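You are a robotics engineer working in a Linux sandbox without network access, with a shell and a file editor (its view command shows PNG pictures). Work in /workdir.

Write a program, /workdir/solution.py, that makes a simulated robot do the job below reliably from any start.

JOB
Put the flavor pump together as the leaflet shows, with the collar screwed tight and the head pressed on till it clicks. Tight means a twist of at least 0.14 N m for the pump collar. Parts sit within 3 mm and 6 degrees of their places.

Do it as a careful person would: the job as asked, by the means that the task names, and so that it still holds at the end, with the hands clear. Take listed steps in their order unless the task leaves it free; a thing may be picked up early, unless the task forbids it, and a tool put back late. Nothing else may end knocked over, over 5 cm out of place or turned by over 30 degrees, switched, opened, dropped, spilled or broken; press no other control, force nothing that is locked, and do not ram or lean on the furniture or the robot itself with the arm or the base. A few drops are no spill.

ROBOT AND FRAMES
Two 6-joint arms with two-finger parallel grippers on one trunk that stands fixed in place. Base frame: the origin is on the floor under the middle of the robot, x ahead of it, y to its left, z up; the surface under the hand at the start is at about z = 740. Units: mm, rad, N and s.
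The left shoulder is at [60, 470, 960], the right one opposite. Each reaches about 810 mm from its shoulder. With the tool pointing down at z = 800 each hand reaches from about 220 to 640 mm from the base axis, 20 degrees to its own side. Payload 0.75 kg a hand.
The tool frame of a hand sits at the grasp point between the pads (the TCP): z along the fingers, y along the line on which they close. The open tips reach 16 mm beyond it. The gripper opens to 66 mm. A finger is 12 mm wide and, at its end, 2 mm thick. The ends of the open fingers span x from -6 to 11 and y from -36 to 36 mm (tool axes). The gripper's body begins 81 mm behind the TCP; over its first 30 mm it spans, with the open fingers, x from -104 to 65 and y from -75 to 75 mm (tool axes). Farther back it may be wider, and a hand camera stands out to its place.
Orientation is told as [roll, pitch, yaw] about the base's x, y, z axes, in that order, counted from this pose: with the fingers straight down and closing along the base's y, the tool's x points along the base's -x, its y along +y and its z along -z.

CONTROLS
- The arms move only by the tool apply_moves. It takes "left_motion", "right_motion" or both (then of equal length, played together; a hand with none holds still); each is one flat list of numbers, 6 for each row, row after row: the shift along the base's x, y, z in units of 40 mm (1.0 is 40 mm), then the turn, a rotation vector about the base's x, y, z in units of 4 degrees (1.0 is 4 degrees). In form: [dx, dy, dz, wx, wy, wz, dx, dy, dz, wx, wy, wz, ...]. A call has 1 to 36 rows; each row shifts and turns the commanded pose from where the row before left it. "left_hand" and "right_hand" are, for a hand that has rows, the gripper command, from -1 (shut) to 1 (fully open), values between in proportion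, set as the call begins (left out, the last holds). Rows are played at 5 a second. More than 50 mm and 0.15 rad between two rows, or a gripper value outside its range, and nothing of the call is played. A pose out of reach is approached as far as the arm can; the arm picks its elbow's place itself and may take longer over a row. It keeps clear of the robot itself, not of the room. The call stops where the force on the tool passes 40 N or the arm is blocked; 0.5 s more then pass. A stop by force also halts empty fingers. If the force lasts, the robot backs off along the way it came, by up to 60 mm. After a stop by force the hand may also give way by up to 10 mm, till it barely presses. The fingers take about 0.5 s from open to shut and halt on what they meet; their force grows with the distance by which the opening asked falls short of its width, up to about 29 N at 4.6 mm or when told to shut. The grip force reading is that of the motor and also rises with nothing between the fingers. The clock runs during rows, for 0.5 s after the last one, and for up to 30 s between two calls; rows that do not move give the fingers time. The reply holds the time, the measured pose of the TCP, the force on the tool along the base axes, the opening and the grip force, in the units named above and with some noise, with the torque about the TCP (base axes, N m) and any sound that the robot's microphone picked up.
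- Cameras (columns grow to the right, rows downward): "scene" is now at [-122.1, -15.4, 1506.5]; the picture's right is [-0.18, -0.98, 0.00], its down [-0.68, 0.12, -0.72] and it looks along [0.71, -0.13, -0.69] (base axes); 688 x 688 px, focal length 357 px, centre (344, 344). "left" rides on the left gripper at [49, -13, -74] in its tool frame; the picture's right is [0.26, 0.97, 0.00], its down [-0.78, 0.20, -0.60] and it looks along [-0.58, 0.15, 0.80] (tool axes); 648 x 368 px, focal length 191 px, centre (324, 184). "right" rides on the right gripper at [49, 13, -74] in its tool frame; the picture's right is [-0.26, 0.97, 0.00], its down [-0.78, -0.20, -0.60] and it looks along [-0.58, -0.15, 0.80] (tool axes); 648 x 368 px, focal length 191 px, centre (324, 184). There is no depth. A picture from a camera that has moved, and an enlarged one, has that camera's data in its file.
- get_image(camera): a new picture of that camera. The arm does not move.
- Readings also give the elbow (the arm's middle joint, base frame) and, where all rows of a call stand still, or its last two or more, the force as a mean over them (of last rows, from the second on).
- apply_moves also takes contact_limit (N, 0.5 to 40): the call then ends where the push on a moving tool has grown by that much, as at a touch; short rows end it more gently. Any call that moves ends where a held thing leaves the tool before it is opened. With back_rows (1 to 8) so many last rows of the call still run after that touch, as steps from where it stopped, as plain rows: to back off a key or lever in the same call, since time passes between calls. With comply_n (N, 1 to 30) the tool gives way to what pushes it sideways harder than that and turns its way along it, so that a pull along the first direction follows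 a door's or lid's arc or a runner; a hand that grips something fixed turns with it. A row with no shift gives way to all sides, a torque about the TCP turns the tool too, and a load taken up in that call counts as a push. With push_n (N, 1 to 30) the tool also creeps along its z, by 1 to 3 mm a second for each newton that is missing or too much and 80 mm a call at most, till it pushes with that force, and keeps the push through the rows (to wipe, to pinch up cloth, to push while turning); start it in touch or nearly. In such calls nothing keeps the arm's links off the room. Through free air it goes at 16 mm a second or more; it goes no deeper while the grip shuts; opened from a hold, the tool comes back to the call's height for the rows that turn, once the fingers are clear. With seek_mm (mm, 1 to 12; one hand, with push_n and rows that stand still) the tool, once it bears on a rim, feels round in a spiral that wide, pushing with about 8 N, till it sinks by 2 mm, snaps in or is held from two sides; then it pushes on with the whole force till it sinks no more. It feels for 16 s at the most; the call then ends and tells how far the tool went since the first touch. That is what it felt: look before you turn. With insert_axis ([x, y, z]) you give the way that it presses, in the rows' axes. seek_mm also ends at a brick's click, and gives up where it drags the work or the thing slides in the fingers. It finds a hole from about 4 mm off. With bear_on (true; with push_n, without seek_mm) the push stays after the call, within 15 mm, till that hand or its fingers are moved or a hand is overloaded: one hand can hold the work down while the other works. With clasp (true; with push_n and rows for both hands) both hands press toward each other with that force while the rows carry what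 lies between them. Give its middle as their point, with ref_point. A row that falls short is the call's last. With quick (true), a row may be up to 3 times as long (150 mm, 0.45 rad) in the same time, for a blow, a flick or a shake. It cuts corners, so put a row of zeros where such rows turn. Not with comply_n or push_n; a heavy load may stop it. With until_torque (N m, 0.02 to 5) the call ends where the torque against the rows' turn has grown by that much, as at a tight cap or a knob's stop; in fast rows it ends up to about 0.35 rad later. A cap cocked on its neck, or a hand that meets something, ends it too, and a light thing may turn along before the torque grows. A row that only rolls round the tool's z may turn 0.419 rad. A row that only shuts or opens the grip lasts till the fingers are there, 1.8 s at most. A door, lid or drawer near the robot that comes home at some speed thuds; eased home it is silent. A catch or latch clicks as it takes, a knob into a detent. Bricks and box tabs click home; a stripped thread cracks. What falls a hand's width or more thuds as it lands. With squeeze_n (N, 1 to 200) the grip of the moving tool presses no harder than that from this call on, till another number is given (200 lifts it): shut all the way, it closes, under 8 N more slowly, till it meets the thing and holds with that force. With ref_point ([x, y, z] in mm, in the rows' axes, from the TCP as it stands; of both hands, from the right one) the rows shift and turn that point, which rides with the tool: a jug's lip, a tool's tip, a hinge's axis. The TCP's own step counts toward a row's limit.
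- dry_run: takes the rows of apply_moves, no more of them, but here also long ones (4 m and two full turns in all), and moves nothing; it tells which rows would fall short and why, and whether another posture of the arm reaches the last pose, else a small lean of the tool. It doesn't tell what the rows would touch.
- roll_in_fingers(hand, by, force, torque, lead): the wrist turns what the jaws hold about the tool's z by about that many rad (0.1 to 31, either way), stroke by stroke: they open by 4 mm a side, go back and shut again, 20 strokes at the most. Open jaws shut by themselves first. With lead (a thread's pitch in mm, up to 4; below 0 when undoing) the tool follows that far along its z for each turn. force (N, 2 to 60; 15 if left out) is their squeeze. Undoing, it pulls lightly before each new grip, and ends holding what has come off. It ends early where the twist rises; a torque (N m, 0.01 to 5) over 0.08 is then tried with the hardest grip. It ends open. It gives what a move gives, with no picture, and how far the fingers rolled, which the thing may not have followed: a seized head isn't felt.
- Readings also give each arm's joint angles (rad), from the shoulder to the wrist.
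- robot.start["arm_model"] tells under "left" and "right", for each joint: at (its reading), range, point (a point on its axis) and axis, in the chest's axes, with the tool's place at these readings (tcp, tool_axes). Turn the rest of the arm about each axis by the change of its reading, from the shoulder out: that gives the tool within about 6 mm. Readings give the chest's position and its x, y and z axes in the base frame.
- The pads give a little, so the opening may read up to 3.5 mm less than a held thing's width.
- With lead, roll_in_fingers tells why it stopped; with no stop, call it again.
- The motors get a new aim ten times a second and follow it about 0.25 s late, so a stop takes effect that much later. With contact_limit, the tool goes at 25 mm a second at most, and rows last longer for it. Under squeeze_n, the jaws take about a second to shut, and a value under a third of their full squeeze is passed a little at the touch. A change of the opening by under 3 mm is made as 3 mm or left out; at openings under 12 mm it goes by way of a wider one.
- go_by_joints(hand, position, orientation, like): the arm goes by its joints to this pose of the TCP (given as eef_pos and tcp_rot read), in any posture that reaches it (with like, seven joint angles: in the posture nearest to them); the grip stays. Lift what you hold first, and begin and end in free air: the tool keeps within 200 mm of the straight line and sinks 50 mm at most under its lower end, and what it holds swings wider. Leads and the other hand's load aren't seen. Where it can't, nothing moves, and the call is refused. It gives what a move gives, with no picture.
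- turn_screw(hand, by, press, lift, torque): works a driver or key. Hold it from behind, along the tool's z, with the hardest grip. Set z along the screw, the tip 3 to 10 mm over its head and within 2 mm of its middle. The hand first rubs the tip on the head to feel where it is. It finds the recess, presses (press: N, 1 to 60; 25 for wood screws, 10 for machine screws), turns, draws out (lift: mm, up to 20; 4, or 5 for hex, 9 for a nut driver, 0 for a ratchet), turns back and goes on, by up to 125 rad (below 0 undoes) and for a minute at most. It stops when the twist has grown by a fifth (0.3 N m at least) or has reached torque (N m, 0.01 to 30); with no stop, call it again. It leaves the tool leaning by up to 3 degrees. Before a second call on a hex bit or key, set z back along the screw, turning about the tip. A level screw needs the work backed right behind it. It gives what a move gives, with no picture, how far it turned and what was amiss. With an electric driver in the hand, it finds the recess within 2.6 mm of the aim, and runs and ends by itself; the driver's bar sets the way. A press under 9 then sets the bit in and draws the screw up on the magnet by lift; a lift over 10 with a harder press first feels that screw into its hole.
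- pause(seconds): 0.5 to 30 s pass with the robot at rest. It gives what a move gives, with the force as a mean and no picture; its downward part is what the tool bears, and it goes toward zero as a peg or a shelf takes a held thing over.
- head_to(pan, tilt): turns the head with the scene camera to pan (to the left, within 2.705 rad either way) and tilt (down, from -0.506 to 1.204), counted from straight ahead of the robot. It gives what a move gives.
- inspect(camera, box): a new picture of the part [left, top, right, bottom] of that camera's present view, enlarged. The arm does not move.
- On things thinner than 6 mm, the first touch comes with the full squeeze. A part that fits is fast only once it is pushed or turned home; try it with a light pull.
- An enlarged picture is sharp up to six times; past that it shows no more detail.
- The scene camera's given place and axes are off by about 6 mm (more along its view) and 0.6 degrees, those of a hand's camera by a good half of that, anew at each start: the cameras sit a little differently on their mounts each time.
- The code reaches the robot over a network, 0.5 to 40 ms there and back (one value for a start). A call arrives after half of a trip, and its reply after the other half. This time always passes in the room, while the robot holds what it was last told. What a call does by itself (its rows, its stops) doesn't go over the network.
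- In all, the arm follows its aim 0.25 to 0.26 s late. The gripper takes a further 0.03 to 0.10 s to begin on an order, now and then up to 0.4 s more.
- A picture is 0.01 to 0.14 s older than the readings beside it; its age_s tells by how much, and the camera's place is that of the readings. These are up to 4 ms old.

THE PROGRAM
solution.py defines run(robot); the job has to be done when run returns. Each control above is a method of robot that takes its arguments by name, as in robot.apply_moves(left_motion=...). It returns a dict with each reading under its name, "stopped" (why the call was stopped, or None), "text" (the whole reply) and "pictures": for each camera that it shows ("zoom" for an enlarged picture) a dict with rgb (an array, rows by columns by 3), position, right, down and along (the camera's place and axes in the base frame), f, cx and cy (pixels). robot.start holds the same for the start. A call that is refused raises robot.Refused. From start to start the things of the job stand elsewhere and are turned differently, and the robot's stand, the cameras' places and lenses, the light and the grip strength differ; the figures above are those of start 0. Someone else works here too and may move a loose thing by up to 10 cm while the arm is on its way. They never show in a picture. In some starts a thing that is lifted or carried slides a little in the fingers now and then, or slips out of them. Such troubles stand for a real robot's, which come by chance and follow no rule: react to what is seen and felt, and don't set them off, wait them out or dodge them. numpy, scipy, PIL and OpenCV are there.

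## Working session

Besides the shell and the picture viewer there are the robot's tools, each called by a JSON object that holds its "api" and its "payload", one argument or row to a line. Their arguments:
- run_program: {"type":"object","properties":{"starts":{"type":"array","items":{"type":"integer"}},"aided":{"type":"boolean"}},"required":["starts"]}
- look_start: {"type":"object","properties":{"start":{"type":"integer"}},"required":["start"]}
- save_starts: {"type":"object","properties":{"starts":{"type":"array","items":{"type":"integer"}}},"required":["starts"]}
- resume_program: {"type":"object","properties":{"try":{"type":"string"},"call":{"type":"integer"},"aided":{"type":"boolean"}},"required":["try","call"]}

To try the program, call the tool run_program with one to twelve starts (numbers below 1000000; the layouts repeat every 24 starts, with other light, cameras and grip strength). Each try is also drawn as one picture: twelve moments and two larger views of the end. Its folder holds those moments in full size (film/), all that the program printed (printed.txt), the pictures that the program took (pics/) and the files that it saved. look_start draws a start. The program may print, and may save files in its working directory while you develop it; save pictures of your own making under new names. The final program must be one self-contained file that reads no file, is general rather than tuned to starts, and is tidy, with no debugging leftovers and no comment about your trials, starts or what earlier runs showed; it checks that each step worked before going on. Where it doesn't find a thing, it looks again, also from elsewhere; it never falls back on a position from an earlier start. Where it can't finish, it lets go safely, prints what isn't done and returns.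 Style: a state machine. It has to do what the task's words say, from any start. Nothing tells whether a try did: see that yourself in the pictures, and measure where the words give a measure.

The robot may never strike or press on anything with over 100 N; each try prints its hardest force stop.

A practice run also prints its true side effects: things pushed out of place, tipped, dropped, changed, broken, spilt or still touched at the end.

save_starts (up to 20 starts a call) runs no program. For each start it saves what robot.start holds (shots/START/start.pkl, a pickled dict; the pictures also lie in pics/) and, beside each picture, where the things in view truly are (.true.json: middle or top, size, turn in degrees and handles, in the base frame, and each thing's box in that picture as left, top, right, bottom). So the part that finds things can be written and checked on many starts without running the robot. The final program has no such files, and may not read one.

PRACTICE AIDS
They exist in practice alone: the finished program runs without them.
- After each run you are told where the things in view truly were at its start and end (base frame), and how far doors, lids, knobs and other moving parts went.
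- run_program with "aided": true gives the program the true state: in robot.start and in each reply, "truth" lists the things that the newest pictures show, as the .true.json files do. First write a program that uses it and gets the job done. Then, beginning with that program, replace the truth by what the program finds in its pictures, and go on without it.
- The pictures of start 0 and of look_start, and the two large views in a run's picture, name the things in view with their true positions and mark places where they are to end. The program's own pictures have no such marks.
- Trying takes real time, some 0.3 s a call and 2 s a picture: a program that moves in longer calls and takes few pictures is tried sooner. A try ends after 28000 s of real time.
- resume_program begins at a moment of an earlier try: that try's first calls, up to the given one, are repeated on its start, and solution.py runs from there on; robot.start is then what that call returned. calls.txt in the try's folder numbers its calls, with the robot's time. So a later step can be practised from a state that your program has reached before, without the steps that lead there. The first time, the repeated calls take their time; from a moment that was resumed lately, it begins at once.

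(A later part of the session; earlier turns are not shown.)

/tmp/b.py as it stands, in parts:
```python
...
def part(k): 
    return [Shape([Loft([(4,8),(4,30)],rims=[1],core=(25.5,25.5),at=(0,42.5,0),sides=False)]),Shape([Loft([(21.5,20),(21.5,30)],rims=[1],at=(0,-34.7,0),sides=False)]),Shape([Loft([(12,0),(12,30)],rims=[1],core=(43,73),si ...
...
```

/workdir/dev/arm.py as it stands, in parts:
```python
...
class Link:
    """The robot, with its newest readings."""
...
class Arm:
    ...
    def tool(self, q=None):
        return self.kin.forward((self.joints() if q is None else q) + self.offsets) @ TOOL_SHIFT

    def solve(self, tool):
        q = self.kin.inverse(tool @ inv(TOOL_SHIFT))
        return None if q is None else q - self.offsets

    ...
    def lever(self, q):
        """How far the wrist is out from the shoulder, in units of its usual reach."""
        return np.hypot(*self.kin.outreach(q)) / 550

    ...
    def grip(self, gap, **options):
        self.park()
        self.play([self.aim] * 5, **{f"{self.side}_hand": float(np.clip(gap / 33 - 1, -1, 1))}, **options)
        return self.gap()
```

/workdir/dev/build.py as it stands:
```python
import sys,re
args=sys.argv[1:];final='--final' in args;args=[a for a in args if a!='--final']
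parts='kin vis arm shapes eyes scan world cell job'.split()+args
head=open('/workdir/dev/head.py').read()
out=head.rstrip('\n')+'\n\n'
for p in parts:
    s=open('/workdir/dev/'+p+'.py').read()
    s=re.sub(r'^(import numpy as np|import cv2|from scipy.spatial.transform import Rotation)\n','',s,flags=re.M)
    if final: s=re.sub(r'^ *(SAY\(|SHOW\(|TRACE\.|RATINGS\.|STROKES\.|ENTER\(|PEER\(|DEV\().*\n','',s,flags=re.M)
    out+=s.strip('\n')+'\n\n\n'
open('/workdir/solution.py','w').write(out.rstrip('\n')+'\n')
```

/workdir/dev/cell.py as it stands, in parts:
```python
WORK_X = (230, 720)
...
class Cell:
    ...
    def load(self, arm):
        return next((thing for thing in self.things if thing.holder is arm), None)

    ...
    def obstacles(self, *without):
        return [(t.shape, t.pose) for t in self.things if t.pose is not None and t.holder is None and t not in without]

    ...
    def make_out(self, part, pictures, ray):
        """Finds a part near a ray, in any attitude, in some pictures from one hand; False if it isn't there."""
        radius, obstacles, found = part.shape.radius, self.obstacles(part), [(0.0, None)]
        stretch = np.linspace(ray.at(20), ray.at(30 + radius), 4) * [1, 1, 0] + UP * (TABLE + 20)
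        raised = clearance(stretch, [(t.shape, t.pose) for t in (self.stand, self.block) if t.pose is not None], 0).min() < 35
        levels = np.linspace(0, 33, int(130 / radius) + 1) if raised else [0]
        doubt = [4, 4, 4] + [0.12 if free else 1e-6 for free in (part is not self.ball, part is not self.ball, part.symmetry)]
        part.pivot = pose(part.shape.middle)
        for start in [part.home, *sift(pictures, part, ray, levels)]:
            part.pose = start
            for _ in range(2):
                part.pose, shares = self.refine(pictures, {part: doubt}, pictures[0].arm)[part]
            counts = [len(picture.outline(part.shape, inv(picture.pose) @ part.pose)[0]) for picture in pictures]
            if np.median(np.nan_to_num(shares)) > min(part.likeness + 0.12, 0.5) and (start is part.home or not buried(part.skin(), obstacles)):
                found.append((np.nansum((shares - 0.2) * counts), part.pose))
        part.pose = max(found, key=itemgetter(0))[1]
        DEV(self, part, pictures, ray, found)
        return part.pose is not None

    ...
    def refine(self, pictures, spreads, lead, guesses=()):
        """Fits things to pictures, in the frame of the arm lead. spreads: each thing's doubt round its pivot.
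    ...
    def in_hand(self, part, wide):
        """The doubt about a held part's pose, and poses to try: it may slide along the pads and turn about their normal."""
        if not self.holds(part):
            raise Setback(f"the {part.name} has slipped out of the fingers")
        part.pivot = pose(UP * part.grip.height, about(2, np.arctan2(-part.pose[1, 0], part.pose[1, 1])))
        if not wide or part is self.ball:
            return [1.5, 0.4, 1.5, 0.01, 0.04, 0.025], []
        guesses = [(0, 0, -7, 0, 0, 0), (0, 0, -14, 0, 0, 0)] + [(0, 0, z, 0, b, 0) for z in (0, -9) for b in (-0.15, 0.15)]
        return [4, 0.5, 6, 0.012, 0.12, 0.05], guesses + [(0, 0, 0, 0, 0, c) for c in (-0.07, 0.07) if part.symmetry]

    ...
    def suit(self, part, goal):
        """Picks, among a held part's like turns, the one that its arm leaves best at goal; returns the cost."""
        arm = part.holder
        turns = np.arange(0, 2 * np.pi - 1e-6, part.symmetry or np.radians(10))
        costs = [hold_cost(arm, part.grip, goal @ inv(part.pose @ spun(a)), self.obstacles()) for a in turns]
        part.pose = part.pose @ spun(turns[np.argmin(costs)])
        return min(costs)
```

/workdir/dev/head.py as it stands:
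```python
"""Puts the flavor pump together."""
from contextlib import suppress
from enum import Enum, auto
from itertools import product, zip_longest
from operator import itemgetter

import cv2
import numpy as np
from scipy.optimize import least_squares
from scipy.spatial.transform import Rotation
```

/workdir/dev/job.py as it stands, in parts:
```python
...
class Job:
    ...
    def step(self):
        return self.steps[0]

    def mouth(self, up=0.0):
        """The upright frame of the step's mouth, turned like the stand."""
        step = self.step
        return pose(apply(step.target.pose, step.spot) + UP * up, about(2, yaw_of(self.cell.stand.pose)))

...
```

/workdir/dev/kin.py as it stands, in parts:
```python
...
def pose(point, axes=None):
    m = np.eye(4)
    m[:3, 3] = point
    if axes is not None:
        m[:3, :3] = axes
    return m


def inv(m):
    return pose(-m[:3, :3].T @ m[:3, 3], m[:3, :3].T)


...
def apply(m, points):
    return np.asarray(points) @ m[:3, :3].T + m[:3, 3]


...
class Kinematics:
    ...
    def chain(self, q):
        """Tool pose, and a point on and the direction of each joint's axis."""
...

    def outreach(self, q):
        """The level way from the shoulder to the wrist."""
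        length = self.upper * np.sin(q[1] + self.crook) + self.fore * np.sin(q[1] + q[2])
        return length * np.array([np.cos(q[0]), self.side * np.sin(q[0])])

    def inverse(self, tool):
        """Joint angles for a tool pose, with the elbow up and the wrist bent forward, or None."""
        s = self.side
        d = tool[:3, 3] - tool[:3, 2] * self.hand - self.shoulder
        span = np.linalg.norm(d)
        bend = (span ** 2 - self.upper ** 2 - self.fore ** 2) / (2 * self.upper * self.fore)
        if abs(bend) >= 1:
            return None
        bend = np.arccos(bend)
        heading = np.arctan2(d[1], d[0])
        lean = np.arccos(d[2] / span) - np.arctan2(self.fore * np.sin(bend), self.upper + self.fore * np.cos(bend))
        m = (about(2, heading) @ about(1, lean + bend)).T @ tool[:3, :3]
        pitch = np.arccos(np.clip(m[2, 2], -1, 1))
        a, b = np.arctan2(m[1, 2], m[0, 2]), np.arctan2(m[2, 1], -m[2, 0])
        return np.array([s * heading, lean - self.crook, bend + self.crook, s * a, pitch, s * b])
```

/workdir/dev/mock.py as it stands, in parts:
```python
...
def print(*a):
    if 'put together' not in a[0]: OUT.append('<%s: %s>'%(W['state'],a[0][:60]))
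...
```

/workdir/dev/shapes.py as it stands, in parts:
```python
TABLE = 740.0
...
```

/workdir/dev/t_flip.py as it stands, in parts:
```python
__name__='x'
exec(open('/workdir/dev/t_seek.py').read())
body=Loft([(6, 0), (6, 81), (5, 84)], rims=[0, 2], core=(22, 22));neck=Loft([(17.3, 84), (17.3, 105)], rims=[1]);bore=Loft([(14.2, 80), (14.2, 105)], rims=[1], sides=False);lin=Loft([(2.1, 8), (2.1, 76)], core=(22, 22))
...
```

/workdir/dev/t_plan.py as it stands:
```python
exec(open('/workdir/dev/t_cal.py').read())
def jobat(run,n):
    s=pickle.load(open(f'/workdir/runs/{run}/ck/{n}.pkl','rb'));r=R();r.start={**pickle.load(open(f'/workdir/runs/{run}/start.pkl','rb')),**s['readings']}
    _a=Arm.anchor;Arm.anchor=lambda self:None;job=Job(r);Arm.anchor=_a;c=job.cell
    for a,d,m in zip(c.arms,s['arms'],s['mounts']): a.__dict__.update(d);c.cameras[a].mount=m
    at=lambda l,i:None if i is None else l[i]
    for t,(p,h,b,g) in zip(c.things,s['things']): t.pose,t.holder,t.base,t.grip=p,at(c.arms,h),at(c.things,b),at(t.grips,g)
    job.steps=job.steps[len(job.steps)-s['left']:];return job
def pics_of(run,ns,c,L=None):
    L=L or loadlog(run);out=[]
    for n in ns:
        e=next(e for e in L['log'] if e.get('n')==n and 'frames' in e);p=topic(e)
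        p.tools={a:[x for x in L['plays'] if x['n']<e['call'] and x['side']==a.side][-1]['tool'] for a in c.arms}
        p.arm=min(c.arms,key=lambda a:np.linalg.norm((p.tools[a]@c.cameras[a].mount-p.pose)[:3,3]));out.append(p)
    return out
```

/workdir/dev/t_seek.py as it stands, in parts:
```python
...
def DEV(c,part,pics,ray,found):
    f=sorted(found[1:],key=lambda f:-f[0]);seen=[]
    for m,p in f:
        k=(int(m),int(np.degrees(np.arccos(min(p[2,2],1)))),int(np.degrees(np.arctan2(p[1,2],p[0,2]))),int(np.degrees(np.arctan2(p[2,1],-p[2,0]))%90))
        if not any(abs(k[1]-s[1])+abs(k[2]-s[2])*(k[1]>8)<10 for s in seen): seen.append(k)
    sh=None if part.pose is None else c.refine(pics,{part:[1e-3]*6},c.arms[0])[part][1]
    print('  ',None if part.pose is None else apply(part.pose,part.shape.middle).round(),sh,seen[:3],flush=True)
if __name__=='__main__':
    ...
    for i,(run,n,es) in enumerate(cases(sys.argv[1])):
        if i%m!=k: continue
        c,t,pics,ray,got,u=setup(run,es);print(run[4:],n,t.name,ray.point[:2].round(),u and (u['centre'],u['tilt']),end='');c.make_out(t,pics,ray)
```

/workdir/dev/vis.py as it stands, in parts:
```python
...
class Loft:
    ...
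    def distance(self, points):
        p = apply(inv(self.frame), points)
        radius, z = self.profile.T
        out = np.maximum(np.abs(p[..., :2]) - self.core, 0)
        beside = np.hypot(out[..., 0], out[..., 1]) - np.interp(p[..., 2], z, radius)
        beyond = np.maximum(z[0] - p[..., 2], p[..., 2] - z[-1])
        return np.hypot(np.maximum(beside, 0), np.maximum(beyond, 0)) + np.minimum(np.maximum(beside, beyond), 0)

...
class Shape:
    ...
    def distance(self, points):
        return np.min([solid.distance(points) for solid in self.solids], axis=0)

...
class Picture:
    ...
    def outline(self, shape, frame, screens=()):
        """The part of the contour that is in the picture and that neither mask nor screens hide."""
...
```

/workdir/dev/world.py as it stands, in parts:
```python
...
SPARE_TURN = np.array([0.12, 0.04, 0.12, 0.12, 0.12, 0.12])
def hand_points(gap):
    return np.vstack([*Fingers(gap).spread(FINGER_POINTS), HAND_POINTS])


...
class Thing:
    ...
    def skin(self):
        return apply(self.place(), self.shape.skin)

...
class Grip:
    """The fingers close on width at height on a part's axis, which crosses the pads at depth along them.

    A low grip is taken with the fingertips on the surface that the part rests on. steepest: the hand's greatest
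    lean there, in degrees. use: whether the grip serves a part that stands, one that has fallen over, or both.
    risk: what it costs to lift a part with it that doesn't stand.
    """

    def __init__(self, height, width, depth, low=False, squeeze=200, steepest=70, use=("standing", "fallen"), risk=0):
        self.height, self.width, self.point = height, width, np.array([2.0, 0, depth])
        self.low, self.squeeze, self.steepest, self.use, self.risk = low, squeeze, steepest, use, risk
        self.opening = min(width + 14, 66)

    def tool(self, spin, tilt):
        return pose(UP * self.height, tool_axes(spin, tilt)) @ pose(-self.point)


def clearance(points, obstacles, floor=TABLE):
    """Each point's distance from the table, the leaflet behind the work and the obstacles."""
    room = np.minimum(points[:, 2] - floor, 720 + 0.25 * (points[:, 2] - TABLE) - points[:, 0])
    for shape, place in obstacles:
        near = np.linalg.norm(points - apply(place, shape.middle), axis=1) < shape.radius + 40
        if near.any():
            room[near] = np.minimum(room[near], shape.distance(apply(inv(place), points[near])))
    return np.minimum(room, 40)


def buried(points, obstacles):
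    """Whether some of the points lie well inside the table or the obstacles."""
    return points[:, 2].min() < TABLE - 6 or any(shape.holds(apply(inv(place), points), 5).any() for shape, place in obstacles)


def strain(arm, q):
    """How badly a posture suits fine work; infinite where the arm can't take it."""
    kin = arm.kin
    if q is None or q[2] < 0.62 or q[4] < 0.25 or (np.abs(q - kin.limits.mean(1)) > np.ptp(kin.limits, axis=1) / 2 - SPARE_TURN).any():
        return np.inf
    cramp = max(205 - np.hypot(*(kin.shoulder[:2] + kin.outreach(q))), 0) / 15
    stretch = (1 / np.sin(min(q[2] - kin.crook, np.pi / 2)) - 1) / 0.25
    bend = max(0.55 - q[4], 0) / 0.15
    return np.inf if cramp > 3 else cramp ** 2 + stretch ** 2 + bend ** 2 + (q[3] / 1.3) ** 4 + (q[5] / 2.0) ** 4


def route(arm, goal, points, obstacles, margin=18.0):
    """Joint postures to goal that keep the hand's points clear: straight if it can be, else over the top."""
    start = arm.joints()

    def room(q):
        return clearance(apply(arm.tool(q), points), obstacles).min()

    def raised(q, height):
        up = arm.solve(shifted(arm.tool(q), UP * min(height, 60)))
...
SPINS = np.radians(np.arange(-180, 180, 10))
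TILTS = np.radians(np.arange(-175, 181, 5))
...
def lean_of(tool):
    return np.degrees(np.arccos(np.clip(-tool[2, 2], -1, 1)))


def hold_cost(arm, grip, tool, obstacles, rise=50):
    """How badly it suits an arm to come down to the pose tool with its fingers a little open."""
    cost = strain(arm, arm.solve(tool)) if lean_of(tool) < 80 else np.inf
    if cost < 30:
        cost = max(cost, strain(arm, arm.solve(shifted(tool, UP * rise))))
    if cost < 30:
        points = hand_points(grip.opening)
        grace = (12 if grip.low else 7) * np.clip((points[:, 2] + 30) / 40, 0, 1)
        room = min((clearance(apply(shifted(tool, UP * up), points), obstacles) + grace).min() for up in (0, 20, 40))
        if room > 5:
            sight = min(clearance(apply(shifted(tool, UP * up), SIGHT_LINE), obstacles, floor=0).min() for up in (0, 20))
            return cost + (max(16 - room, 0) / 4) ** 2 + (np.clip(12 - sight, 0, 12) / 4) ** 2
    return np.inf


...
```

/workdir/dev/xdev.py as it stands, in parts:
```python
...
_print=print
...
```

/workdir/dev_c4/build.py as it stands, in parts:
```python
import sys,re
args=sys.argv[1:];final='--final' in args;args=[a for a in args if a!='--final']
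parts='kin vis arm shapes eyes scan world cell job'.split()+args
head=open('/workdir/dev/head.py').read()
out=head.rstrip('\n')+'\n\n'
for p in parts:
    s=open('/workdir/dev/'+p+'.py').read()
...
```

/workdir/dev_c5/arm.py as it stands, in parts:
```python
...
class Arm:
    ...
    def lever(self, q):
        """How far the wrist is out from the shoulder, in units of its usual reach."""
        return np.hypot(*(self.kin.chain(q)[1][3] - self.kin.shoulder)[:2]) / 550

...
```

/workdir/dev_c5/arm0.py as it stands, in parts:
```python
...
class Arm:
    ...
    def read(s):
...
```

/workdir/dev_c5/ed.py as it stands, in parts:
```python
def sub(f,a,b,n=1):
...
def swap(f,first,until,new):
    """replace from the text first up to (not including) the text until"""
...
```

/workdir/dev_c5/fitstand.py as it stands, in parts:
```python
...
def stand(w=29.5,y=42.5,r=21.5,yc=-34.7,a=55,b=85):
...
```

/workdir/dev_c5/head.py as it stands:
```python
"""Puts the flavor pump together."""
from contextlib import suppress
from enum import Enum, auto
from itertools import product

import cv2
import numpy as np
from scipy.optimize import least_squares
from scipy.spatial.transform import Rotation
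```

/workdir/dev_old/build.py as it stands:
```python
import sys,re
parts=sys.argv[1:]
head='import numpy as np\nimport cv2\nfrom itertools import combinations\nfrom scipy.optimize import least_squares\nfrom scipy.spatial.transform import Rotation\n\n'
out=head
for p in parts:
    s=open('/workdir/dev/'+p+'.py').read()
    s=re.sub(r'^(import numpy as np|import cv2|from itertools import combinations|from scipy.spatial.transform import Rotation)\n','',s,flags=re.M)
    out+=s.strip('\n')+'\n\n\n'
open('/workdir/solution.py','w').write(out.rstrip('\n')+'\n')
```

```bash
cd /workdir/dev; python3 - <<'E'
import pickle,collections
r=pickle.load(open('/workdir/runs/031_start0/res.pkl','rb'))
for x in r:
    if 'every row' not in x[4]: print(x[:4],x[4][:230].replace('\n',' '))
E
sed -n 186,193p ../runs/030_start121/calls.txt; sed -n 33,37p ../runs/030_start121/say.txt; ls ../runs/030_start121/ck | sort -n | tr '\n' ' '; cat > xres.py <<'E'
RESUME=('030_start121',184)
_l2=Link.__call__
class Done(BaseException): pass
def _shown(self,control,**kw):
    r=_l2(self,control,**kw)
    if 'out of reach' in r['text']:
        _print(NCALL[0],{k:np.round(np.reshape(v,(-1,6)),2) if 'motion' in k else v for k,v in kw.items()},r['text'][:500]);raise ValueError
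    return r
Link.__call__=_shown
E
python3 build.py xdev xres
```

```text
(0.0, 0.85, -100, 130) right hand would fall short: row 8 (row 8: the arm would meet the robot's body; short by 5.0 mm and 0.017 rad; no clear posture reaches the last pose from here; it does with the tool turned by [-0.122, 0.192, -0.14] rad about the 
(0.0, 0.85, -50, 130) right hand would fall short: row 8 (row 8: the arm would meet the robot's body; short by 6.0 mm and 0.017 rad; no clear posture reaches the last pose from here; it does with the tool turned by [-0.122, 0.192, -0.14] rad about the 
(0.0, 0.85, 0, 130) right hand would fall short: row 8 (row 8: the arm would meet the robot's body; short by 6.0 mm and 0.017 rad; no clear posture reaches the last pose from here; it does with the tool turned by [-0.122, 0.192, -0.14] rad about the 
(0.0, 0.85, 50, 130) right hand would fall short: row 8 (row 8: the arm would meet the robot's body; short by 6.0 mm and 0.017 rad; no clear posture reaches the last pose from here; it does with the tool turned by [-0.122, 0.192, -0.14] rad about the 
(0.0, 0.85, 100, 130) right hand would fall short: row 8 (row 8: the arm would meet the robot's body; short by 8.0 mm and 0.017 rad; no clear posture reaches the last pose from here; it does with the tool turned by [0.227, 0.367, 0.279] rad about the b
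(1.0, 0.6, -100, 130) right hand would fall short: row 8 (row 8: the arm would meet the robot's body; short by 59.0 mm and 0.175 rad; no clear posture reaches the last pose from here)
(1.0, 0.6, -100, 150) right hand would fall short: row 8 (row 8: the arm would meet the robot's body; short by 47.0 mm and 0.14 rad; no clear posture reaches the last pose from here)
(1.0, 0.6, -100, 170) right hand would fall short: row 8 (row 8: the arm would meet the robot's body; short by 33.0 mm and 0.105 rad; no clear posture reaches the last pose from here; it does with the tool turned by [-0.157, 0.454, 0.227] rad about the
(1.0, 0.6, -100, 190) right hand would fall short: row 8 (row 8: the arm would meet the robot's body; short by 9.0 mm and 0.035 rad; no clear posture reaches the last pose from here; it does with the tool turned by [-0.07, 0.227, 0.105] rad about the b
(1.0, 0.6, -50, 130) right hand would fall short: row 8 (row 8: the arm would meet the robot's body; short by 58.0 mm and 0.157 rad; no clear posture reaches the last pose from here)
(1.0, 0.6, -50, 150) right hand would fall short: row 8 (row 8: the arm would meet the robot's body; short by 45.0 mm and 0.122 rad; no clear posture reaches the last pose from here)
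(1.0, 0.6, -50, 170) right hand would fall short: row 8 (row 8: the arm would meet the robot's body; short by 32.0 mm and 0.087 rad; no clear posture reaches the last pose from here; it does with the tool turned by [-0.157, 0.454, 0.227] rad about the
(1.0, 0.6, -50, 190) right hand would fall short: row 8 (row 8: the arm would meet the robot's body; short by 11.0 mm and 0.035 rad; no clear posture reaches the last pose from here; it does with the tool turned by [-0.07, 0.227, 0.105] rad about the 
(1.0, 0.6, 0, 130) right hand would fall short: row 8 (row 8: the arm would meet the robot's body; short by 59.0 mm and 0.14 rad; no clear posture reaches the last pose from here)
(1.0, 0.6, 0, 150) right hand would fall short: row 8 (row 8: the arm would meet the robot's body; short by 44.0 mm and 0.105 rad; no clear posture reaches the last pose from here)
(1.0, 0.6, 0, 170) right hand would fall short: row 8 (row 8: the arm would meet the robot's body; short by 32.0 mm and 0.087 rad; no clear posture reaches the last pose from here; it does with the tool turned by [-0.157, 0.454, 0.227] rad about the
(1.0, 0.6, 0, 190) right hand would fall short: row 8 (row 8: the arm would meet the robot's body; short by 11.0 mm and 0.035 rad; no clear posture reaches the last pose from here; it does with the tool turned by [-0.07, 0.227, 0.105] rad about the 
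(1.0, 0.6, 50, 130) right hand would fall short: row 8 (row 8: the arm would meet the robot's body; short by 59.0 mm and 0.14 rad; no clear posture reaches the last pose from here)
(1.0, 0.6, 50, 150) right hand would fall short: row 8 (row 8: the arm would meet the robot's body; short by 44.0 mm and 0.105 rad; no clear posture reaches the last pose from here)
(1.0, 0.6, 50, 170) right hand would fall short: row 8 (row 8: the arm would meet the robot's body; short by 32.0 mm and 0.07 rad; no clear posture reaches the last pose from here)
(1.0, 0.6, 50, 190) right hand would fall short: row 8 (row 8: the arm would meet the robot's body; short by 12.0 mm and 0.035 rad; no clear posture reaches the last pose from here; it does with the tool turned by [-0.07, 0.227, 0.105] rad about the 
(1.0, 0.6, 100, 130) right hand would fall short: row 8 (row 8: the arm would meet the robot's body; short by 59.0 mm and 0.122 rad; no clear posture reaches the last pose from here)
(1.0, 0.6, 100, 150) right hand would fall short: row 8 (row 8: the arm would meet the robot's body; short by 45.0 mm and 0.105 rad; no clear posture reaches the last pose from here)
(1.0, 0.6, 100, 170) right hand would fall short: row 8 (row 8: the arm would meet the robot's body; short by 31.0 mm and 0.07 rad; no clear posture reaches the last pose from here)
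(1.0, 0.6, 100, 190) right hand would fall short: row 8 (row 8: the arm would meet the robot's body; short by 12.0 mm and 0.035 rad; no clear posture reaches the last pose from here)
(0.5, 0.3, -100, 130) right hand would fall short: row 8 (row 8: the arm would meet the robot's body; short by 51.0 mm and 0.105 rad; no clear posture reaches the last pose from here)
(0.5, 0.3, -100, 150) right hand would fall short: row 8 (row 8: the arm would meet the robot's body; short by 35.0 mm and 0.07 rad; no clear posture reaches the last pose from here)
(0.5, 0.3, -100, 170) right hand would fall short: row 8 (row 8: the arm would meet the robot's body; short by 23.0 mm and 0.052 rad; no clear posture reaches the last pose from here; it does with the tool turned by [-0.262, 0.454, 0.0] rad about the b
(0.5, 0.3, -50, 130) right hand would fall short: row 8 (row 8: the arm would meet the robot's body; short by 50.0 mm and 0.087 rad; no clear posture reaches the last pose from here)
(0.5, 0.3, -50, 150) right hand would fall short: row 8 (row 8: the arm would meet the robot's body; short by 34.0 mm and 0.07 rad; no clear posture reaches the last pose from here)
(0.5, 0.3, -50, 170) right hand would fall short: row 8 (row 8: the arm would meet the robot's body; short by 23.0 mm and 0.035 rad; no clear posture reaches the last pose from here; it does with the tool turned by [-0.244, 0.454, 0.0] rad about the b
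(0.5, 0.3, -50, 190) right hand would fall short: row 8 (row 8: the arm would meet the robot's body; short by 3.0 mm and 0.0 rad; no clear posture reaches the last pose from here; it does with the tool turned by [-0.244, 0.07, -0.052] rad about the ba
(0.5, 0.3, 0, 130) right hand would fall short: row 8 (row 8: the arm would meet the robot's body; short by 52.0 mm and 0.087 rad; no clear posture reaches the last pose from here)
(0.5, 0.3, 0, 150) right hand would fall short: row 8 (row 8: the arm would meet the robot's body; short by 36.0 mm and 0.07 rad; no clear posture reaches the last pose from here)
(0.5, 0.3, 0, 170) right hand would fall short: row 8 (row 8: the arm would meet the robot's body; short by 22.0 mm and 0.035 rad; no clear posture reaches the last pose from here; it does with the tool turned by [-0.244, 0.454, 0.0] rad about the b
(0.5, 0.3, 0, 190) right hand would fall short: row 8 (row 8: the arm would meet the robot's body; short by 5.0 mm and 0.0 rad; no clear posture reaches the last pose from here; it does with the tool turned by [-0.244, 0.07, -0.052] rad about the ba
(0.5, 0.3, 50, 130) right hand would fall short: row 8 (row 8: the arm would meet the robot's body; short by 52.0 mm and 0.07 rad; no clear posture reaches the last pose from here)
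(0.5, 0.3, 50, 150) right hand would fall short: row 8 (row 8: the arm would meet the robot's body; short by 37.0 mm and 0.052 rad; no clear posture reaches the last pose from here)
(0.5, 0.3, 50, 170) right hand would fall short: row 8 (row 8: the arm would meet the robot's body; short by 22.0 mm and 0.035 rad; no clear posture reaches the last pose from here; it does with the tool turned by [0.122, 0.489, 0.122] rad about the 
(0.5, 0.3, 50, 190) right hand would fall short: row 8 (row 8: the arm would meet the robot's body; short by 5.0 mm and 0.0 rad; no clear posture reaches the last pose from here; it does with the tool turned by [0.07, 0.244, 0.052] rad about the base
(0.5, 0.3, 100, 130) right hand would fall short: row 8 (row 8: the arm would meet the robot's body; short by 54.0 mm and 0.052 rad; no clear posture reaches the last pose from here)
(0.5, 0.3, 100, 150) right hand would fall short: row 8 (row 8: the arm would meet the robot's body; short by 37.0 mm and 0.052 rad; no clear posture reaches the last pose from here)
(0.5, 0.3, 100, 170) right hand would fall short: row 8 (row 8: the arm would meet the robot's body; short by 22.0 mm and 0.035 rad; no clear posture reaches the last pose from here)
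(0.5, 0.3, 100, 190) right hand would fall short: row 8 (row 8: the arm would meet the robot's body; short by 6.0 mm and 0.0 rad; no clear posture reaches the last pose from here; it does with the tool turned by [0.227, 0.122, 0.087] rad about the bas
186 467.1 s apply_moves
187 469.4 s apply_moves
188 470.4 s apply_moves
189 471.3 s apply_moves
190 471.4 s inspect
191 472.6 s apply_moves
192 473.4 s go_by_joints
193 474.2 s go_by_joints
   truth jar [336.0, 115.0, 768.0] [740.0, 796.0] -150.0 90 @ 184
PICK jar call 184 t 436 cpu 144 MB 259
  plan right 4.87 48.97 55 
    11 jar [0.55] [-0.6 -0.7 -1.   0.6 -1.9  0.3]
  stop right None reach [313.7   91.65 844.54] 66.1
2.pkl 28.pkl 31.pkl 64.pkl 68.pkl 71.pkl 116.pkl 148.pkl 161.pkl 184.pkl 192.pkl 194.pkl 199.pkl 219.pkl 223.pkl 226.pkl 250.pkl 282.pkl 286.pkl 289.pkl 314.pkl 345.pkl 376.pkl 382.pkl 
```

```bash
cd /workdir/dev; cat > /tmp/e4.py <<'E'
exec(open('/workdir/dev/ed.py').read())
swap('world.py','def strain(','def route(','''def strain(arm, q):
    """How badly a posture suits fine work; infinite where the arm can't take it."""
    kin = arm.kin
    if q is None or q[2] < 0.62 or q[4] < 0.25 or (np.abs(q - kin.limits.mean(1)) > np.ptp(kin.limits, axis=1) / 2 - SPARE_TURN).any():
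        return np.inf
    stretch = (1 / np.sin(min(q[2] - kin.crook, np.pi / 2)) - 1) / 0.25
    bend = max(0.55 - q[4], 0) / 0.15
    return stretch ** 2 + bend ** 2 + (q[3] / 1.3) ** 4 + (q[5] / 2.0) ** 4


''')
swap('kin.py','    def outreach(','    def inverse(','')
sub('arm.py','np.hypot(*self.kin.outreach(q)) / 550','np.hypot(*(self.kin.chain(q)[1][3] - self.kin.shoulder)[:2]) / 550')
sub('world.py','''    """Each point's distance from the table, the leaflet behind the work and the obstacles."""
    room = np.minimum(points[:, 2] - floor, 720 + 0.25 * (points[:, 2] - TABLE) - points[:, 0])
''','''    """Each point's distance from the table, the leaflet behind the work, the robot's trunk and the obstacles."""
    x, _, z = points.T
    room = np.minimum.reduce([z - floor, 720 + 0.25 * (z - TABLE) - x, np.maximum(x - 172, z - 842), x - 70])
''')
sub('world.py','''        self.opening = min(width + 14, 66)
''','''        self.opening, self.grace = min(width + 14, 66), 12 if low else 7 if "standing" in use else 2
''')
sub('world.py','grace = (12 if grip.low else 7) * np.clip','grace = grip.grace * np.clip')
sub('world.py','''risk: what it costs to lift a part with it that doesn't stand.''','''risk: what it costs to lift a part with it that doesn't stand. grace: how much nearer to things the fingertips may come.''')
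sub('cell.py','risk=40','risk=25')
sub('cell.py','''        guesses = [(0, 0, -7, 0, 0, 0), (0, 0, -14, 0, 0, 0)] + [(0, 0, z, 0, b, 0) for z in (0, -9) for b in (-0.15, 0.15)]
''','''        outward = np.sign((part.pose @ part.pivot)[2, 0]) * part.grip.width
        guesses = [(share * outward, 0, z, 0, 0, 0) for share in (0, 0.2, 0.4) for z in (0, -7, -14) if share or z]
        guesses += [(0, 0, z, 0, b, 0) for z in (0, -9) for b in (-0.15, 0.15)]
''')
swap('cell.py','            counts = [len(','        part.pose = max(found','''            counts = np.array([len(picture.outline(part.shape, inv(picture.pose) @ part.pose)[0]) for picture in pictures])
            fits = np.nansum(shares * counts) > part.likeness * counts.sum() and apply(part.pose, part.shape.middle)[0] < WORK_X[1]
            if fits and (start is part.home or not buried(part.skin(), obstacles)):
                found.append((np.nansum((shares - 0.2) * counts), part.pose))
''')
sub('t_seek.py',"    print('  ',None if","    cn=None if sh is None else np.array([len(p.outline(part.shape,inv(p.pose)@part.pose)[0]) for p in pics])\n    print('  ',None if sh is None else round(np.nansum(sh*cn)/cn.sum(),2),None if")
sub('t_seek.py',"seen[:3]","seen[:2]")
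sub('t_seek.py',"        if i%m!=k: continue\n","        if i%m!=k or run[-3:]=='120' and n>8 or run[-3:]=='127' and n>31: continue\n")
E
python3 /tmp/e4.py
python3 - <<'E'
exec(open('/workdir/dev/t_plan.py').read())
run='030_start125';job=jobat(run,470);c=job.cell;p=c.jar;c.suit(p,job.mouth(-25));pics=pics_of(run,(32,33),c)
p.holder.gap=lambda:56;d,g=c.in_hand(p,True);c.stand.pivot=pose(job.step.spot)
def SHOW(things,s,sh,x): print(sh,x[:6]*[1,1,1,57,57,57])
t=time.time();c.refine(pics,{p:d,c.stand:[4,4,3,.01,.01,.04]},p.holder,g);print(time.time()-t)
job=jobat('030_start122',256);c=job.cell;p=c.jar;ob=c.obstacles(p);print(p.pose,c.stand.pose[:3,3])
for arm in c.arms:
 for g in p.grips:
  r=[]
  for t in TILTS:
    for sp in SPINS[::9]:
        local=g.tool(sp,t);tool=p.pose@local;pts=hand_points(g.opening)
        if lean_of(tool)<71 and abs(tool[2,1])<.15 and np.isfinite(strain(arm,arm.solve(tool))): r.append((int(np.degrees(t)),int(lean_of(tool)),int(strain(arm,arm.solve(tool))),int(clearance(apply(tool,pts),ob).min()),int(p.shape.distance(apply(local,pts)).min())))
  print(arm.side,g.height,r[:12])
E
(OMP_NUM_THREADS=1 nohup python3 t_seek.py '030*' 0 2 > /tmp/a0.txt 2>&1 &); (OMP_NUM_THREADS=1 nohup python3 t_seek.py '030*' 1 2 > /tmp/a1.txt 2>&1 &) ; sleep 480
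```

```text
[0.24 0.65 0.48 0.64] [24.77  0.91 -4.1   0.76  0.85 -1.64]
3.5358405113220215
[[ -0.5   -0.31   0.81 604.07]
 [ -0.11   0.95   0.3  -69.76]
 [ -0.86   0.07  -0.51 807.33]
 [  0.     0.     0.     1.  ]] [527.34 -83.35 740.  ]
left 99 []
left 55 []
left 24 []
right 99 []
right 55 [(-175, 54, 7, -12, 5), (-175, 64, 9, -10, 5), (-170, 49, 9, -2, 5), (-170, 69, 11, -12, 5), (-165, 44, 17, 10, 5), (170, 69, 9, -23, 5), (170, 49, 9, 0, 5), (175, 64, 8, -12, 5), (175, 54, 7, -7, 5), (180, 59, 7, -12, 5), (180, 59, 8, -12, 5)]
right 24 [(-175, 54, 5, 0, 5), (-175, 64, 9, -7, 5), (-170, 49, 5, 13, 5), (-170, 69, 11, -12, 5), (-165, 44, 5, 19, 5), (-160, 39, 7, 19, 5), (-155, 34, 15, 19, 5), (155, 34, 17, 20, 5), (160, 39, 6, 21, 5), (165, 44, 3, 22, 5), (170, 69, 9, -10, 5), (170, 49, 3, 15, 5)]
```

```bash
sleep 420; pgrep -f t_seek; sort -k1,1 -k2,2n /tmp/a0.txt /tmp/a1.txt | grep -v "None None None" | sed 's/start//; s/\.0//g; s/  */ /g' | cut -c1-150; echo; sort -k1,1 -k2,2n /tmp/a0.txt /tmp/a1.txt | grep "None None None" | sed 's/start//; s/\.0//g; s/  */ /g; s/None.*//' | tr '\n' ';'
```

```text
23216
23218
120 2 jar [659. 41.] ([594, 40, 822], 0) 0.39 [594. 33. 824.] [0.42 0.41 0.35] [(114, 0, -147, 60)]
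120 5 jar [638. 90.] ([594, 40, 822], 0) 0.36 [594. 33. 824.] [0.36 0.38 0.35] [(73, 0, -115, 28)]
120 8 jar [629. 35.] ([594, 40, 822], 0) 0.41 [594. 34. 823.] [0.41 0.43 0.39] [(117, 0, -148, 61)]
121 2 collar [575. 282.] ([566, 272, 757], 0) 0.82 [562. 274. 759.] [0.82 0.82 0.82] [(236, 0, -147, 87), (199, 179, 27, 87)]
121 3 jar [533. 189.] ([516, 186, 768], 90) 0.47 [515. 188. 765.] [0.5 0.46 0.43] [(115, 90, 149, 89), (54, 86, -30, 0)]
121 4 jar [515. 188.] ([516, 186, 768], 90) 0.48 [514. 189. 767.] [0.49 0.47 0.46] [(132, 90, 148, 0), (57, 84, -31, 0)]
121 5 cup [476. 90.] ([469, 102, 766], 0) 0.54 [469. 105. 765.] [0.51 0.54 0.58] [(137, 0, -75, 75)]
121 9 jar [335. 90.] ([336, 115, 768], 90) 0.49 [334. 117. 768.] [0.52 0.47 0.48] [(139, 89, -150, 0), (71, 89, 30, 0)]
121 10 jar [334. 117.] ([336, 115, 768], 90) 0.47 [334. 117. 767.] [0.49 0.42 0.49] [(139, 89, -150, 89), (64, 90, 29, 0)]
121 14 jar [368. 98.] ([377, 83, 768], 90) 0.45 [377. 85. 767.] [0.49 0.38 0.49] [(123, 89, -173, 89), (85, 89, 6, 0)]
121 15 jar [376. 85.] ([377, 83, 768], 90) 0.48 [377. 85. 767.] [0.51 0.42 0.49] [(144, 90, -173, 0), (105, 89, 7, 1)]
121 18 jar [383. 90.] ([405, 112, 768], 90) 0.48 [404. 114. 767.] [0.57 0.43 0.43] [(127, 89, 163, 0), (83, 89, -16, 88)]
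121 19 jar [404. 114.] ([405, 112, 768], 90) 0.46 [404. 114. 768.] [0.53 0.41 0.45] [(133, 90, 163, 89), (92, 89, -15, 88)]
122 1 jar [689. 98.] ([612, 65, 792], 0) 0.41 [616. 58. 792.] [0.42 0.43 0.36] [(91, 0, -179, 8), (41, 52, 1, 3)]
122 2 jar [617. 65.] ([612, 65, 792], 0) 0.43 [615. 59. 794.] [0.48 0.4 0.4 ] [(106, 0, 154, 35)]
122 5 jar [650. 112.] ([612, 65, 792], 0) 0.45 [616. 58. 793.] [0.47 0.45 0.42] [(112, 0, 150, 38), (45, 29, 0, 23)]
122 11 jar [632. -67.] ([524, -58, 822], 0) 0.45 [526. -64. 823.] [0.41 0.47 0.49] [(127, 0, -82, 83)]
122 14 jar [677. -67.] ([643, -48, 782], 121) 0.45 [646. -54. 781.] [0.45 0.41 0.47] [(107, 120, 20, 4)]
122 15 jar [646. -54.] ([643, -48, 782], 121) 0.45 [646. -54. 781.] [0.43 0.44 0.47] [(121, 120, 20, 4)]
123 2 jar [578. 90.] ([547, 122, 768], 90) 0.36 [566. 117. 768.] [0.37 0.36 0.35] [(58, 88, -4, 88)]
123 3 jar [500. 105.] ([547, 122, 768], 90) 0.46 [547. 119. 768.] [0.54 0.41 0.41] [(112, 89, 175, 89)]
123 5 jar [647. 129.] ([547, 122, 768], 90) 0.34 [563. 72. 813.] [0.14 0.54 0.44] [(58, 42, -3, 45)]
123 7 jar [639. 112.] ([547, 122, 768], 90) 0.32 [712. 50. 797.] [0.44 0.25 0.26] [(50, 37, -2, 13), (42, 34, -10, 64)]
123 8 jar [547. 117.] ([547, 122, 768], 90) 0.49 [547. 119. 767.] [0.63 0.36 0.43] [(117, 89, 175, 89), (68, 89, -3, 89)]
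123 9 jar [717. -98.] ([547, 122, 768], 90) 0.35 [707. -86. 816.] [0.47 0.38 0.23] [(78, 83, 99, 5), (48, 87, 89, 14)]
123 10 jar [717. 41.] ([547, 122, 768], 90) 0.29 [701. 40. 818.] [0.43 0.29 0.19] [(51, 102, 63, 77)]
123 11 jar [717. -17.] ([547, 122, 768], 90) 0.38 [707. -4. 797.] [0.33 0.42 0.4 ] [(78, 30, -1, 84), (62, 137, -178, 16)]
123 12 jar [639. 112.] ([547, 122, 768], 90) 0.31 [702. 63. 802.] [0.43 0.35 0.12] [(41, 34, -11, 65)]
123 14 jar [578. 90.] ([547, 122, 768], 90) 0.36 [567. 117. 768.] [0.38 0.35 0.35] [(59, 88, -4, 88)]
123 15 jar [500. 105.] ([547, 122, 768], 90) 0.46 [548. 118. 767.] [0.55 0.37 0.42] [(116, 89, 175, 89)]
123 16 jar [719. 90.] ([547, 122, 768], 90) 0.34 [706. 36. 813.] [0.21 0.51 0.35] [(63, 100, 72, 74)]
123 17 jar [647. 129.] ([547, 122, 768], 90) 0.32 [568. 61. 805.] [0.14 0.44 0.45] [(42, 41, -1, 23)]
123 18 jar [519. 117.] ([547, 122, 768], 90) 0.51 [547. 119. 767.] [0.6 0.43 0.49] [(136, 89, 175, 89), (79, 88, -3, 0)]
123 19 jar [547. 118.] ([547, 122, 768], 90) 0.48 [546. 119. 767.] [0.54 0.45 0.46] [(123, 89, 175, 89), (72, 86, -3, 0)]
123 22 jar [620. 98.] ([617, 98, 768], 90) 0.53 [617. 94. 767.] [0.68 0.41 0.43] [(141, 90, 176, 88), (69, 90, -3, 0)]
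123 23 jar [616. 94.] ([617, 98, 768], 90) 0.47 [617. 95. 767.] [0.48 0.45 0.48] [(126, 89, 175, 89), (73, 87, -3, 89)]
123 29 jar [578. 20.] ([505, 17, 822], 0) 0.5 [504. 14. 823.] [0.53 0.48 0.47] [(153, 0, 162, 87)]
123 32 jar [587. -1.] ([491, -3, 822], 0) 0.45 [490. -5. 822.] [0.45 0.45 0.47] [(131, 0, -127, 26)]
124 1 jar [719. 216.] ([656, 211, 792], 0) 0.49 [657. 212. 792.] [0.49 0.51 0.49] [(124, 0, -132, 65), (45, 109, 61, 71)]
124 4 jar [557. 90.] ([518, 134, 777], 90) 0.31 [517. 140. 830.] [0.17 0.4 0.39] [(51, 30, -2, 31)]
124 5 jar [509. 153.] ([518, 134, 777], 90) 0.5 [519. 134. 775.] [0.59 0.4 0.49] [(128, 89, 163, 47), (77, 90, -16, 43)]
124 6 jar [519. 134.] ([518, 134, 777], 90) 0.59 [519. 135. 775.] [0.67 0.53 0.57] [(187, 90, 163, 46), (106, 89, -16, 43)]
124 9 jar [515. 141.] ([525, 135, 777], 90) 0.5 [527. 135. 775.] [0.55 0.46 0.45] [(130, 89, 163, 46), (64, 91, -17, 43)]
124 10 jar [526. 135.] ([525, 135, 777], 90) 0.58 [526. 136. 775.] [0.66 0.53 0.56] [(186, 90, 164, 46), (99, 88, -16, 43)]
124 16 jar [389. 17.] ([377, 8, 768], 90) 0.55 [376. 7. 768.] [0.57 0.53 0.53] [(176, 88, -117, 0), (80, 90, 61, 0)]
124 17 jar [377. 7.] ([377, 8, 768], 90) 0.54 [377. 7. 768.] [0.6 0.53 0.49] [(184, 88, -117, 0), (99, 90, 61, 0)]
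125 2 jar [494. 98.] ([469, 95, 768], 90) 0.46 [470. 91. 766.] [0.45 0.49 0.44] [(121, 89, 142, 89), (71, 34, -66, 9)]
125 3 jar [470. 91.] ([469, 95, 768], 90) 0.47 [469. 91. 766.] [0.46 0.48 0.48] [(136, 90, 142, 89), (81, 90, -37, 0)]
125 4 cup [458. 279.] ([460, 280, 761], 85) 0.61 [461. 276. 762.] [0.59 0.66 0.55] [(155, 86, 106, 0)]
125 5 cup [461. 277.] ([460, 280, 761], 85) 0.62 [461. 277. 761.] [0.59 0.68 0.57] [(150, 86, 106, 0)]
125 9 jar [335. 90.] ([333, 119, 768], 90) 0.5 [334. 117. 767.] [0.53 0.52 0.46] [(139, 89, -150, 0), (77, 89, 30, 89)]
125 10 jar [334. 117.] ([333, 119, 768], 90) 0.45 [333. 117. 768.] [0.48 0.43 0.43] [(130, 88, -150, 88), (79, 90, 29, 0)]
125 13 jar [362. -34.] ([354, -34, 768], 90) 0.43 [350. -36. 766.] [0.47 0.44 0.39] [(102, 90, -77, 87), (61, 90, 100, 1)]
125 14 jar [351. -37.] ([354, -34, 768], 90) 0.42 [350. -35. 766.] [0.48 0.4 0.39] [(109, 90, -77, 87), (72, 90, 101, 1)]
125 18 jar [367. -42.] ([354, -34, 768], 90) 0.43 [350. -35. 766.] [0.48 0.4 0.41] [(113, 90, -77, 87), (69, 90, 101, 1)]
125 19 jar [364. -12.] ([354, -34, 768], 90) 0.46 [350. -37. 767.] [0.46 0.48 0.42] [(98, 89, -78, 87), (59, 90, 101, 2)]
125 20 jar [350. -37.] ([354, -34, 768], 90) 0.44 [350. -35. 766.] [0.49 0.41 0.42] [(118, 90, -77, 87), (74, 90, 101, 1)]
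125 23 jar [422. 44.] ([425, 42, 768], 90) 0.46 [425. 38. 766.] [0.49 0.42 0.45] [(121, 88, -15, 89), (78, 90, 163, 89)]
125 24 jar [425. 38.] ([425, 42, 768], 90) 0.47 [426. 38. 767.] [0.48 0.45 0.47] [(129, 90, -16, 0), (88, 91, 164, 89)]
125 28 jar [ 350. -160.] ([334, -118, 768], 90) 0.45 [ 332. -120. 767.] [0.5 0.44 0.42] [(118, 88, -31, 89), (73, 101, -20, 8)]
125 29 jar [ 332. -120.] ([334, -118, 768], 90) 0.45 [ 331. -120. 767.] [0.47 0.49 0.42] [(130, 89, -31, 1), (75, 101, -22, 3)]
125 46 jar [611. -43.] ([545, -53, 795], 65) 0.45 [542. -57. 795.] [0.42 0.39 0.51] [(102, 64, -155, 89)]
125 47 jar [542. -57.] ([545, -53, 795], 65) 0.44 [542. -56. 795.] [0.4 0.4 0.5] [(122, 64, -156, 0)]
125 49 jar [559. -49.] ([545, -53, 795], 65) 0.42 [542. -56. 795.] [0.42 0.36 0.47] [(115, 64, -156, 0)]
125 52 jar [717. -23.] ([545, -53, 795], 65) 0.3 [719. -41. 780.] [0.3 0.35 0.23] [(47, 128, -177, 5)]
125 54 jar [717. 56.] ([545, -53, 795], 65) 0.31 [678. 86. 819.] [0.22 0.33 0.39] [(61, 86, -96, 7), (61, 99, 76, 86)]
125 55 jar [559. -49.] ([545, -53, 795], 65) 0.4 [542. -56. 794.] [0.41 0.34 0.46] [(107, 64, -156, 0), (59, 37, 5, 82)]
126 2 jar [611. 126.] ([603, 114, 768], 90) 0.44 [601. 116. 767.] [0.45 0.46 0.4 ] [(99, 90, 87, 89), (67, 89, -92, 1)]
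126 3 jar [601. 116.] ([603, 114, 768], 90) 0.5 [599. 116. 768.] [0.51 0.55 0.45] [(149, 90, 86, 89), (77, 89, -93, 1)]
126 9 jar [383. 186.] ([414, 184, 768], 90) 0.52 [413. 186. 768.] [0.56 0.5 0.51] [(135, 90, 7, 0), (67, 90, -172, 89)]
126 10 jar [413. 185.] ([414, 184, 768], 90) 0.49 [411. 186. 767.] [0.46 0.49 0.53] [(133, 88, 8, 89), (55, 98, 1, 22)]
126 13 jar [467. 41.] ([444, 39, 792], 0) 0.46 [443. 40. 792.] [0.48 0.44 0.44] [(130, 0, 177, 47)]
127 2 collar [458. 86.] ([453, 79, 757], 0) 0.79 [456. 83. 759.] [0.8 0.84 0.74] [(219, 0, -137, 77), (182, 179, 36, 36)]
127 3 jar [551. 174.] ([532, 172, 768], 90) 0.48 [537. 178. 769.] [0.55 0.46 0.42] [(107, 89, 116, 0), (78, 90, -62, 88)]
127 4 jar [536. 178.] ([532, 172, 768], 90) 0.46 [535. 177. 768.] [0.47 0.48 0.43] [(124, 89, 116, 0), (71, 90, -64, 88)]
127 11 jar [ 482. -161.] ([457, -194, 775], 105) 0.44 [ 462. -191. 774.] [0.42 0.45 0.48] [(88, 104, -77, 89), (43, 70, 107, 85)]
127 12 jar [ 463. -192.] ([457, -194, 775], 105) 0.47 [ 463. -190. 775.] [0.44 0.45 0.53] [(130, 103, -78, 0), (62, 112, -70, 6)]
127 20 jar [ 452. -160.] ([437, -170, 768], 90) 0.42 [ 442. -167. 768.] [0.48 0.43 0.35] [(104, 89, -87, 86), (72, 90, 91, 2)]
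127 21 jar [ 442. -167.] ([437, -170, 768], 90) 0.43 [ 441. -166. 769.] [0.5 0.4 0.4] [(111, 91, -86, 86), (70, 89, 91, 1)]
127 22 jar [ 479. -224.] ([437, -170, 768], 90) 0.39 [ 440. -166. 769.] [0.46 0.37 0.37] [(71, 90, -88, 83), (54, 30, 2, 30)]
127 23 jar [ 485. -156.] ([437, -170, 768], 90) 0.37 [ 442. -144. 767.] [0.48 0.28 0.39] [(68, 90, 92, 1), (61, 33, 0, 74)]

120 3 jar [719. 90.] ([594, 40, 822], 0) ;120 4 jar [602. 98.] ([594, 40, 822], 0) ;120 6 jar [622. 114.] ([594, 40, 822], 0) ;122 3 jar [719. 90.] ([612, 65, 792], 0) ;122 4 jar [716. 23.] ([612, 65, 792], 0) ;123 4 jar [719. 90.] ([547, 122, 768], 90) ;123 6 jar [571. 59.] ([547, 122, 768], 90) ;125 15 jar [335. 90.] ([354, -34, 768], 90) ;125 16 jar [383. 153.] ([354, -34, 768], 90) ;125 17 jar [331. 115.] ([354, -34, 768], 90) ;125 48 jar [ 353. -160.] ([545, -53, 795], 65) ;125 50 jar [ 717. -104.] ([545, -53, 795], 65) ;125 51 jar [ 731. -125.] ([545, -53, 795], 65) ;125 53 jar [346. 102.] ([545, -53, 795], 65) ;127 10 dose ring [ 425. -160.] ([432, -157, 747], 0) ;127 15 dose ring [ 419. -160.] ([210, -59, 747], 0) ;127 16 dose ring [ 422. -191.] ([210, -59, 747], 0) ;127 17 dose ring [ 491. -160.] ([210, -59, 747], 0) ;127 18 dose ring [ 518. -218.] ([210, -59, 747], 0) ;127 19 dose ring [ 437. -154.] ([210, -59, 747], 0) ;
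```

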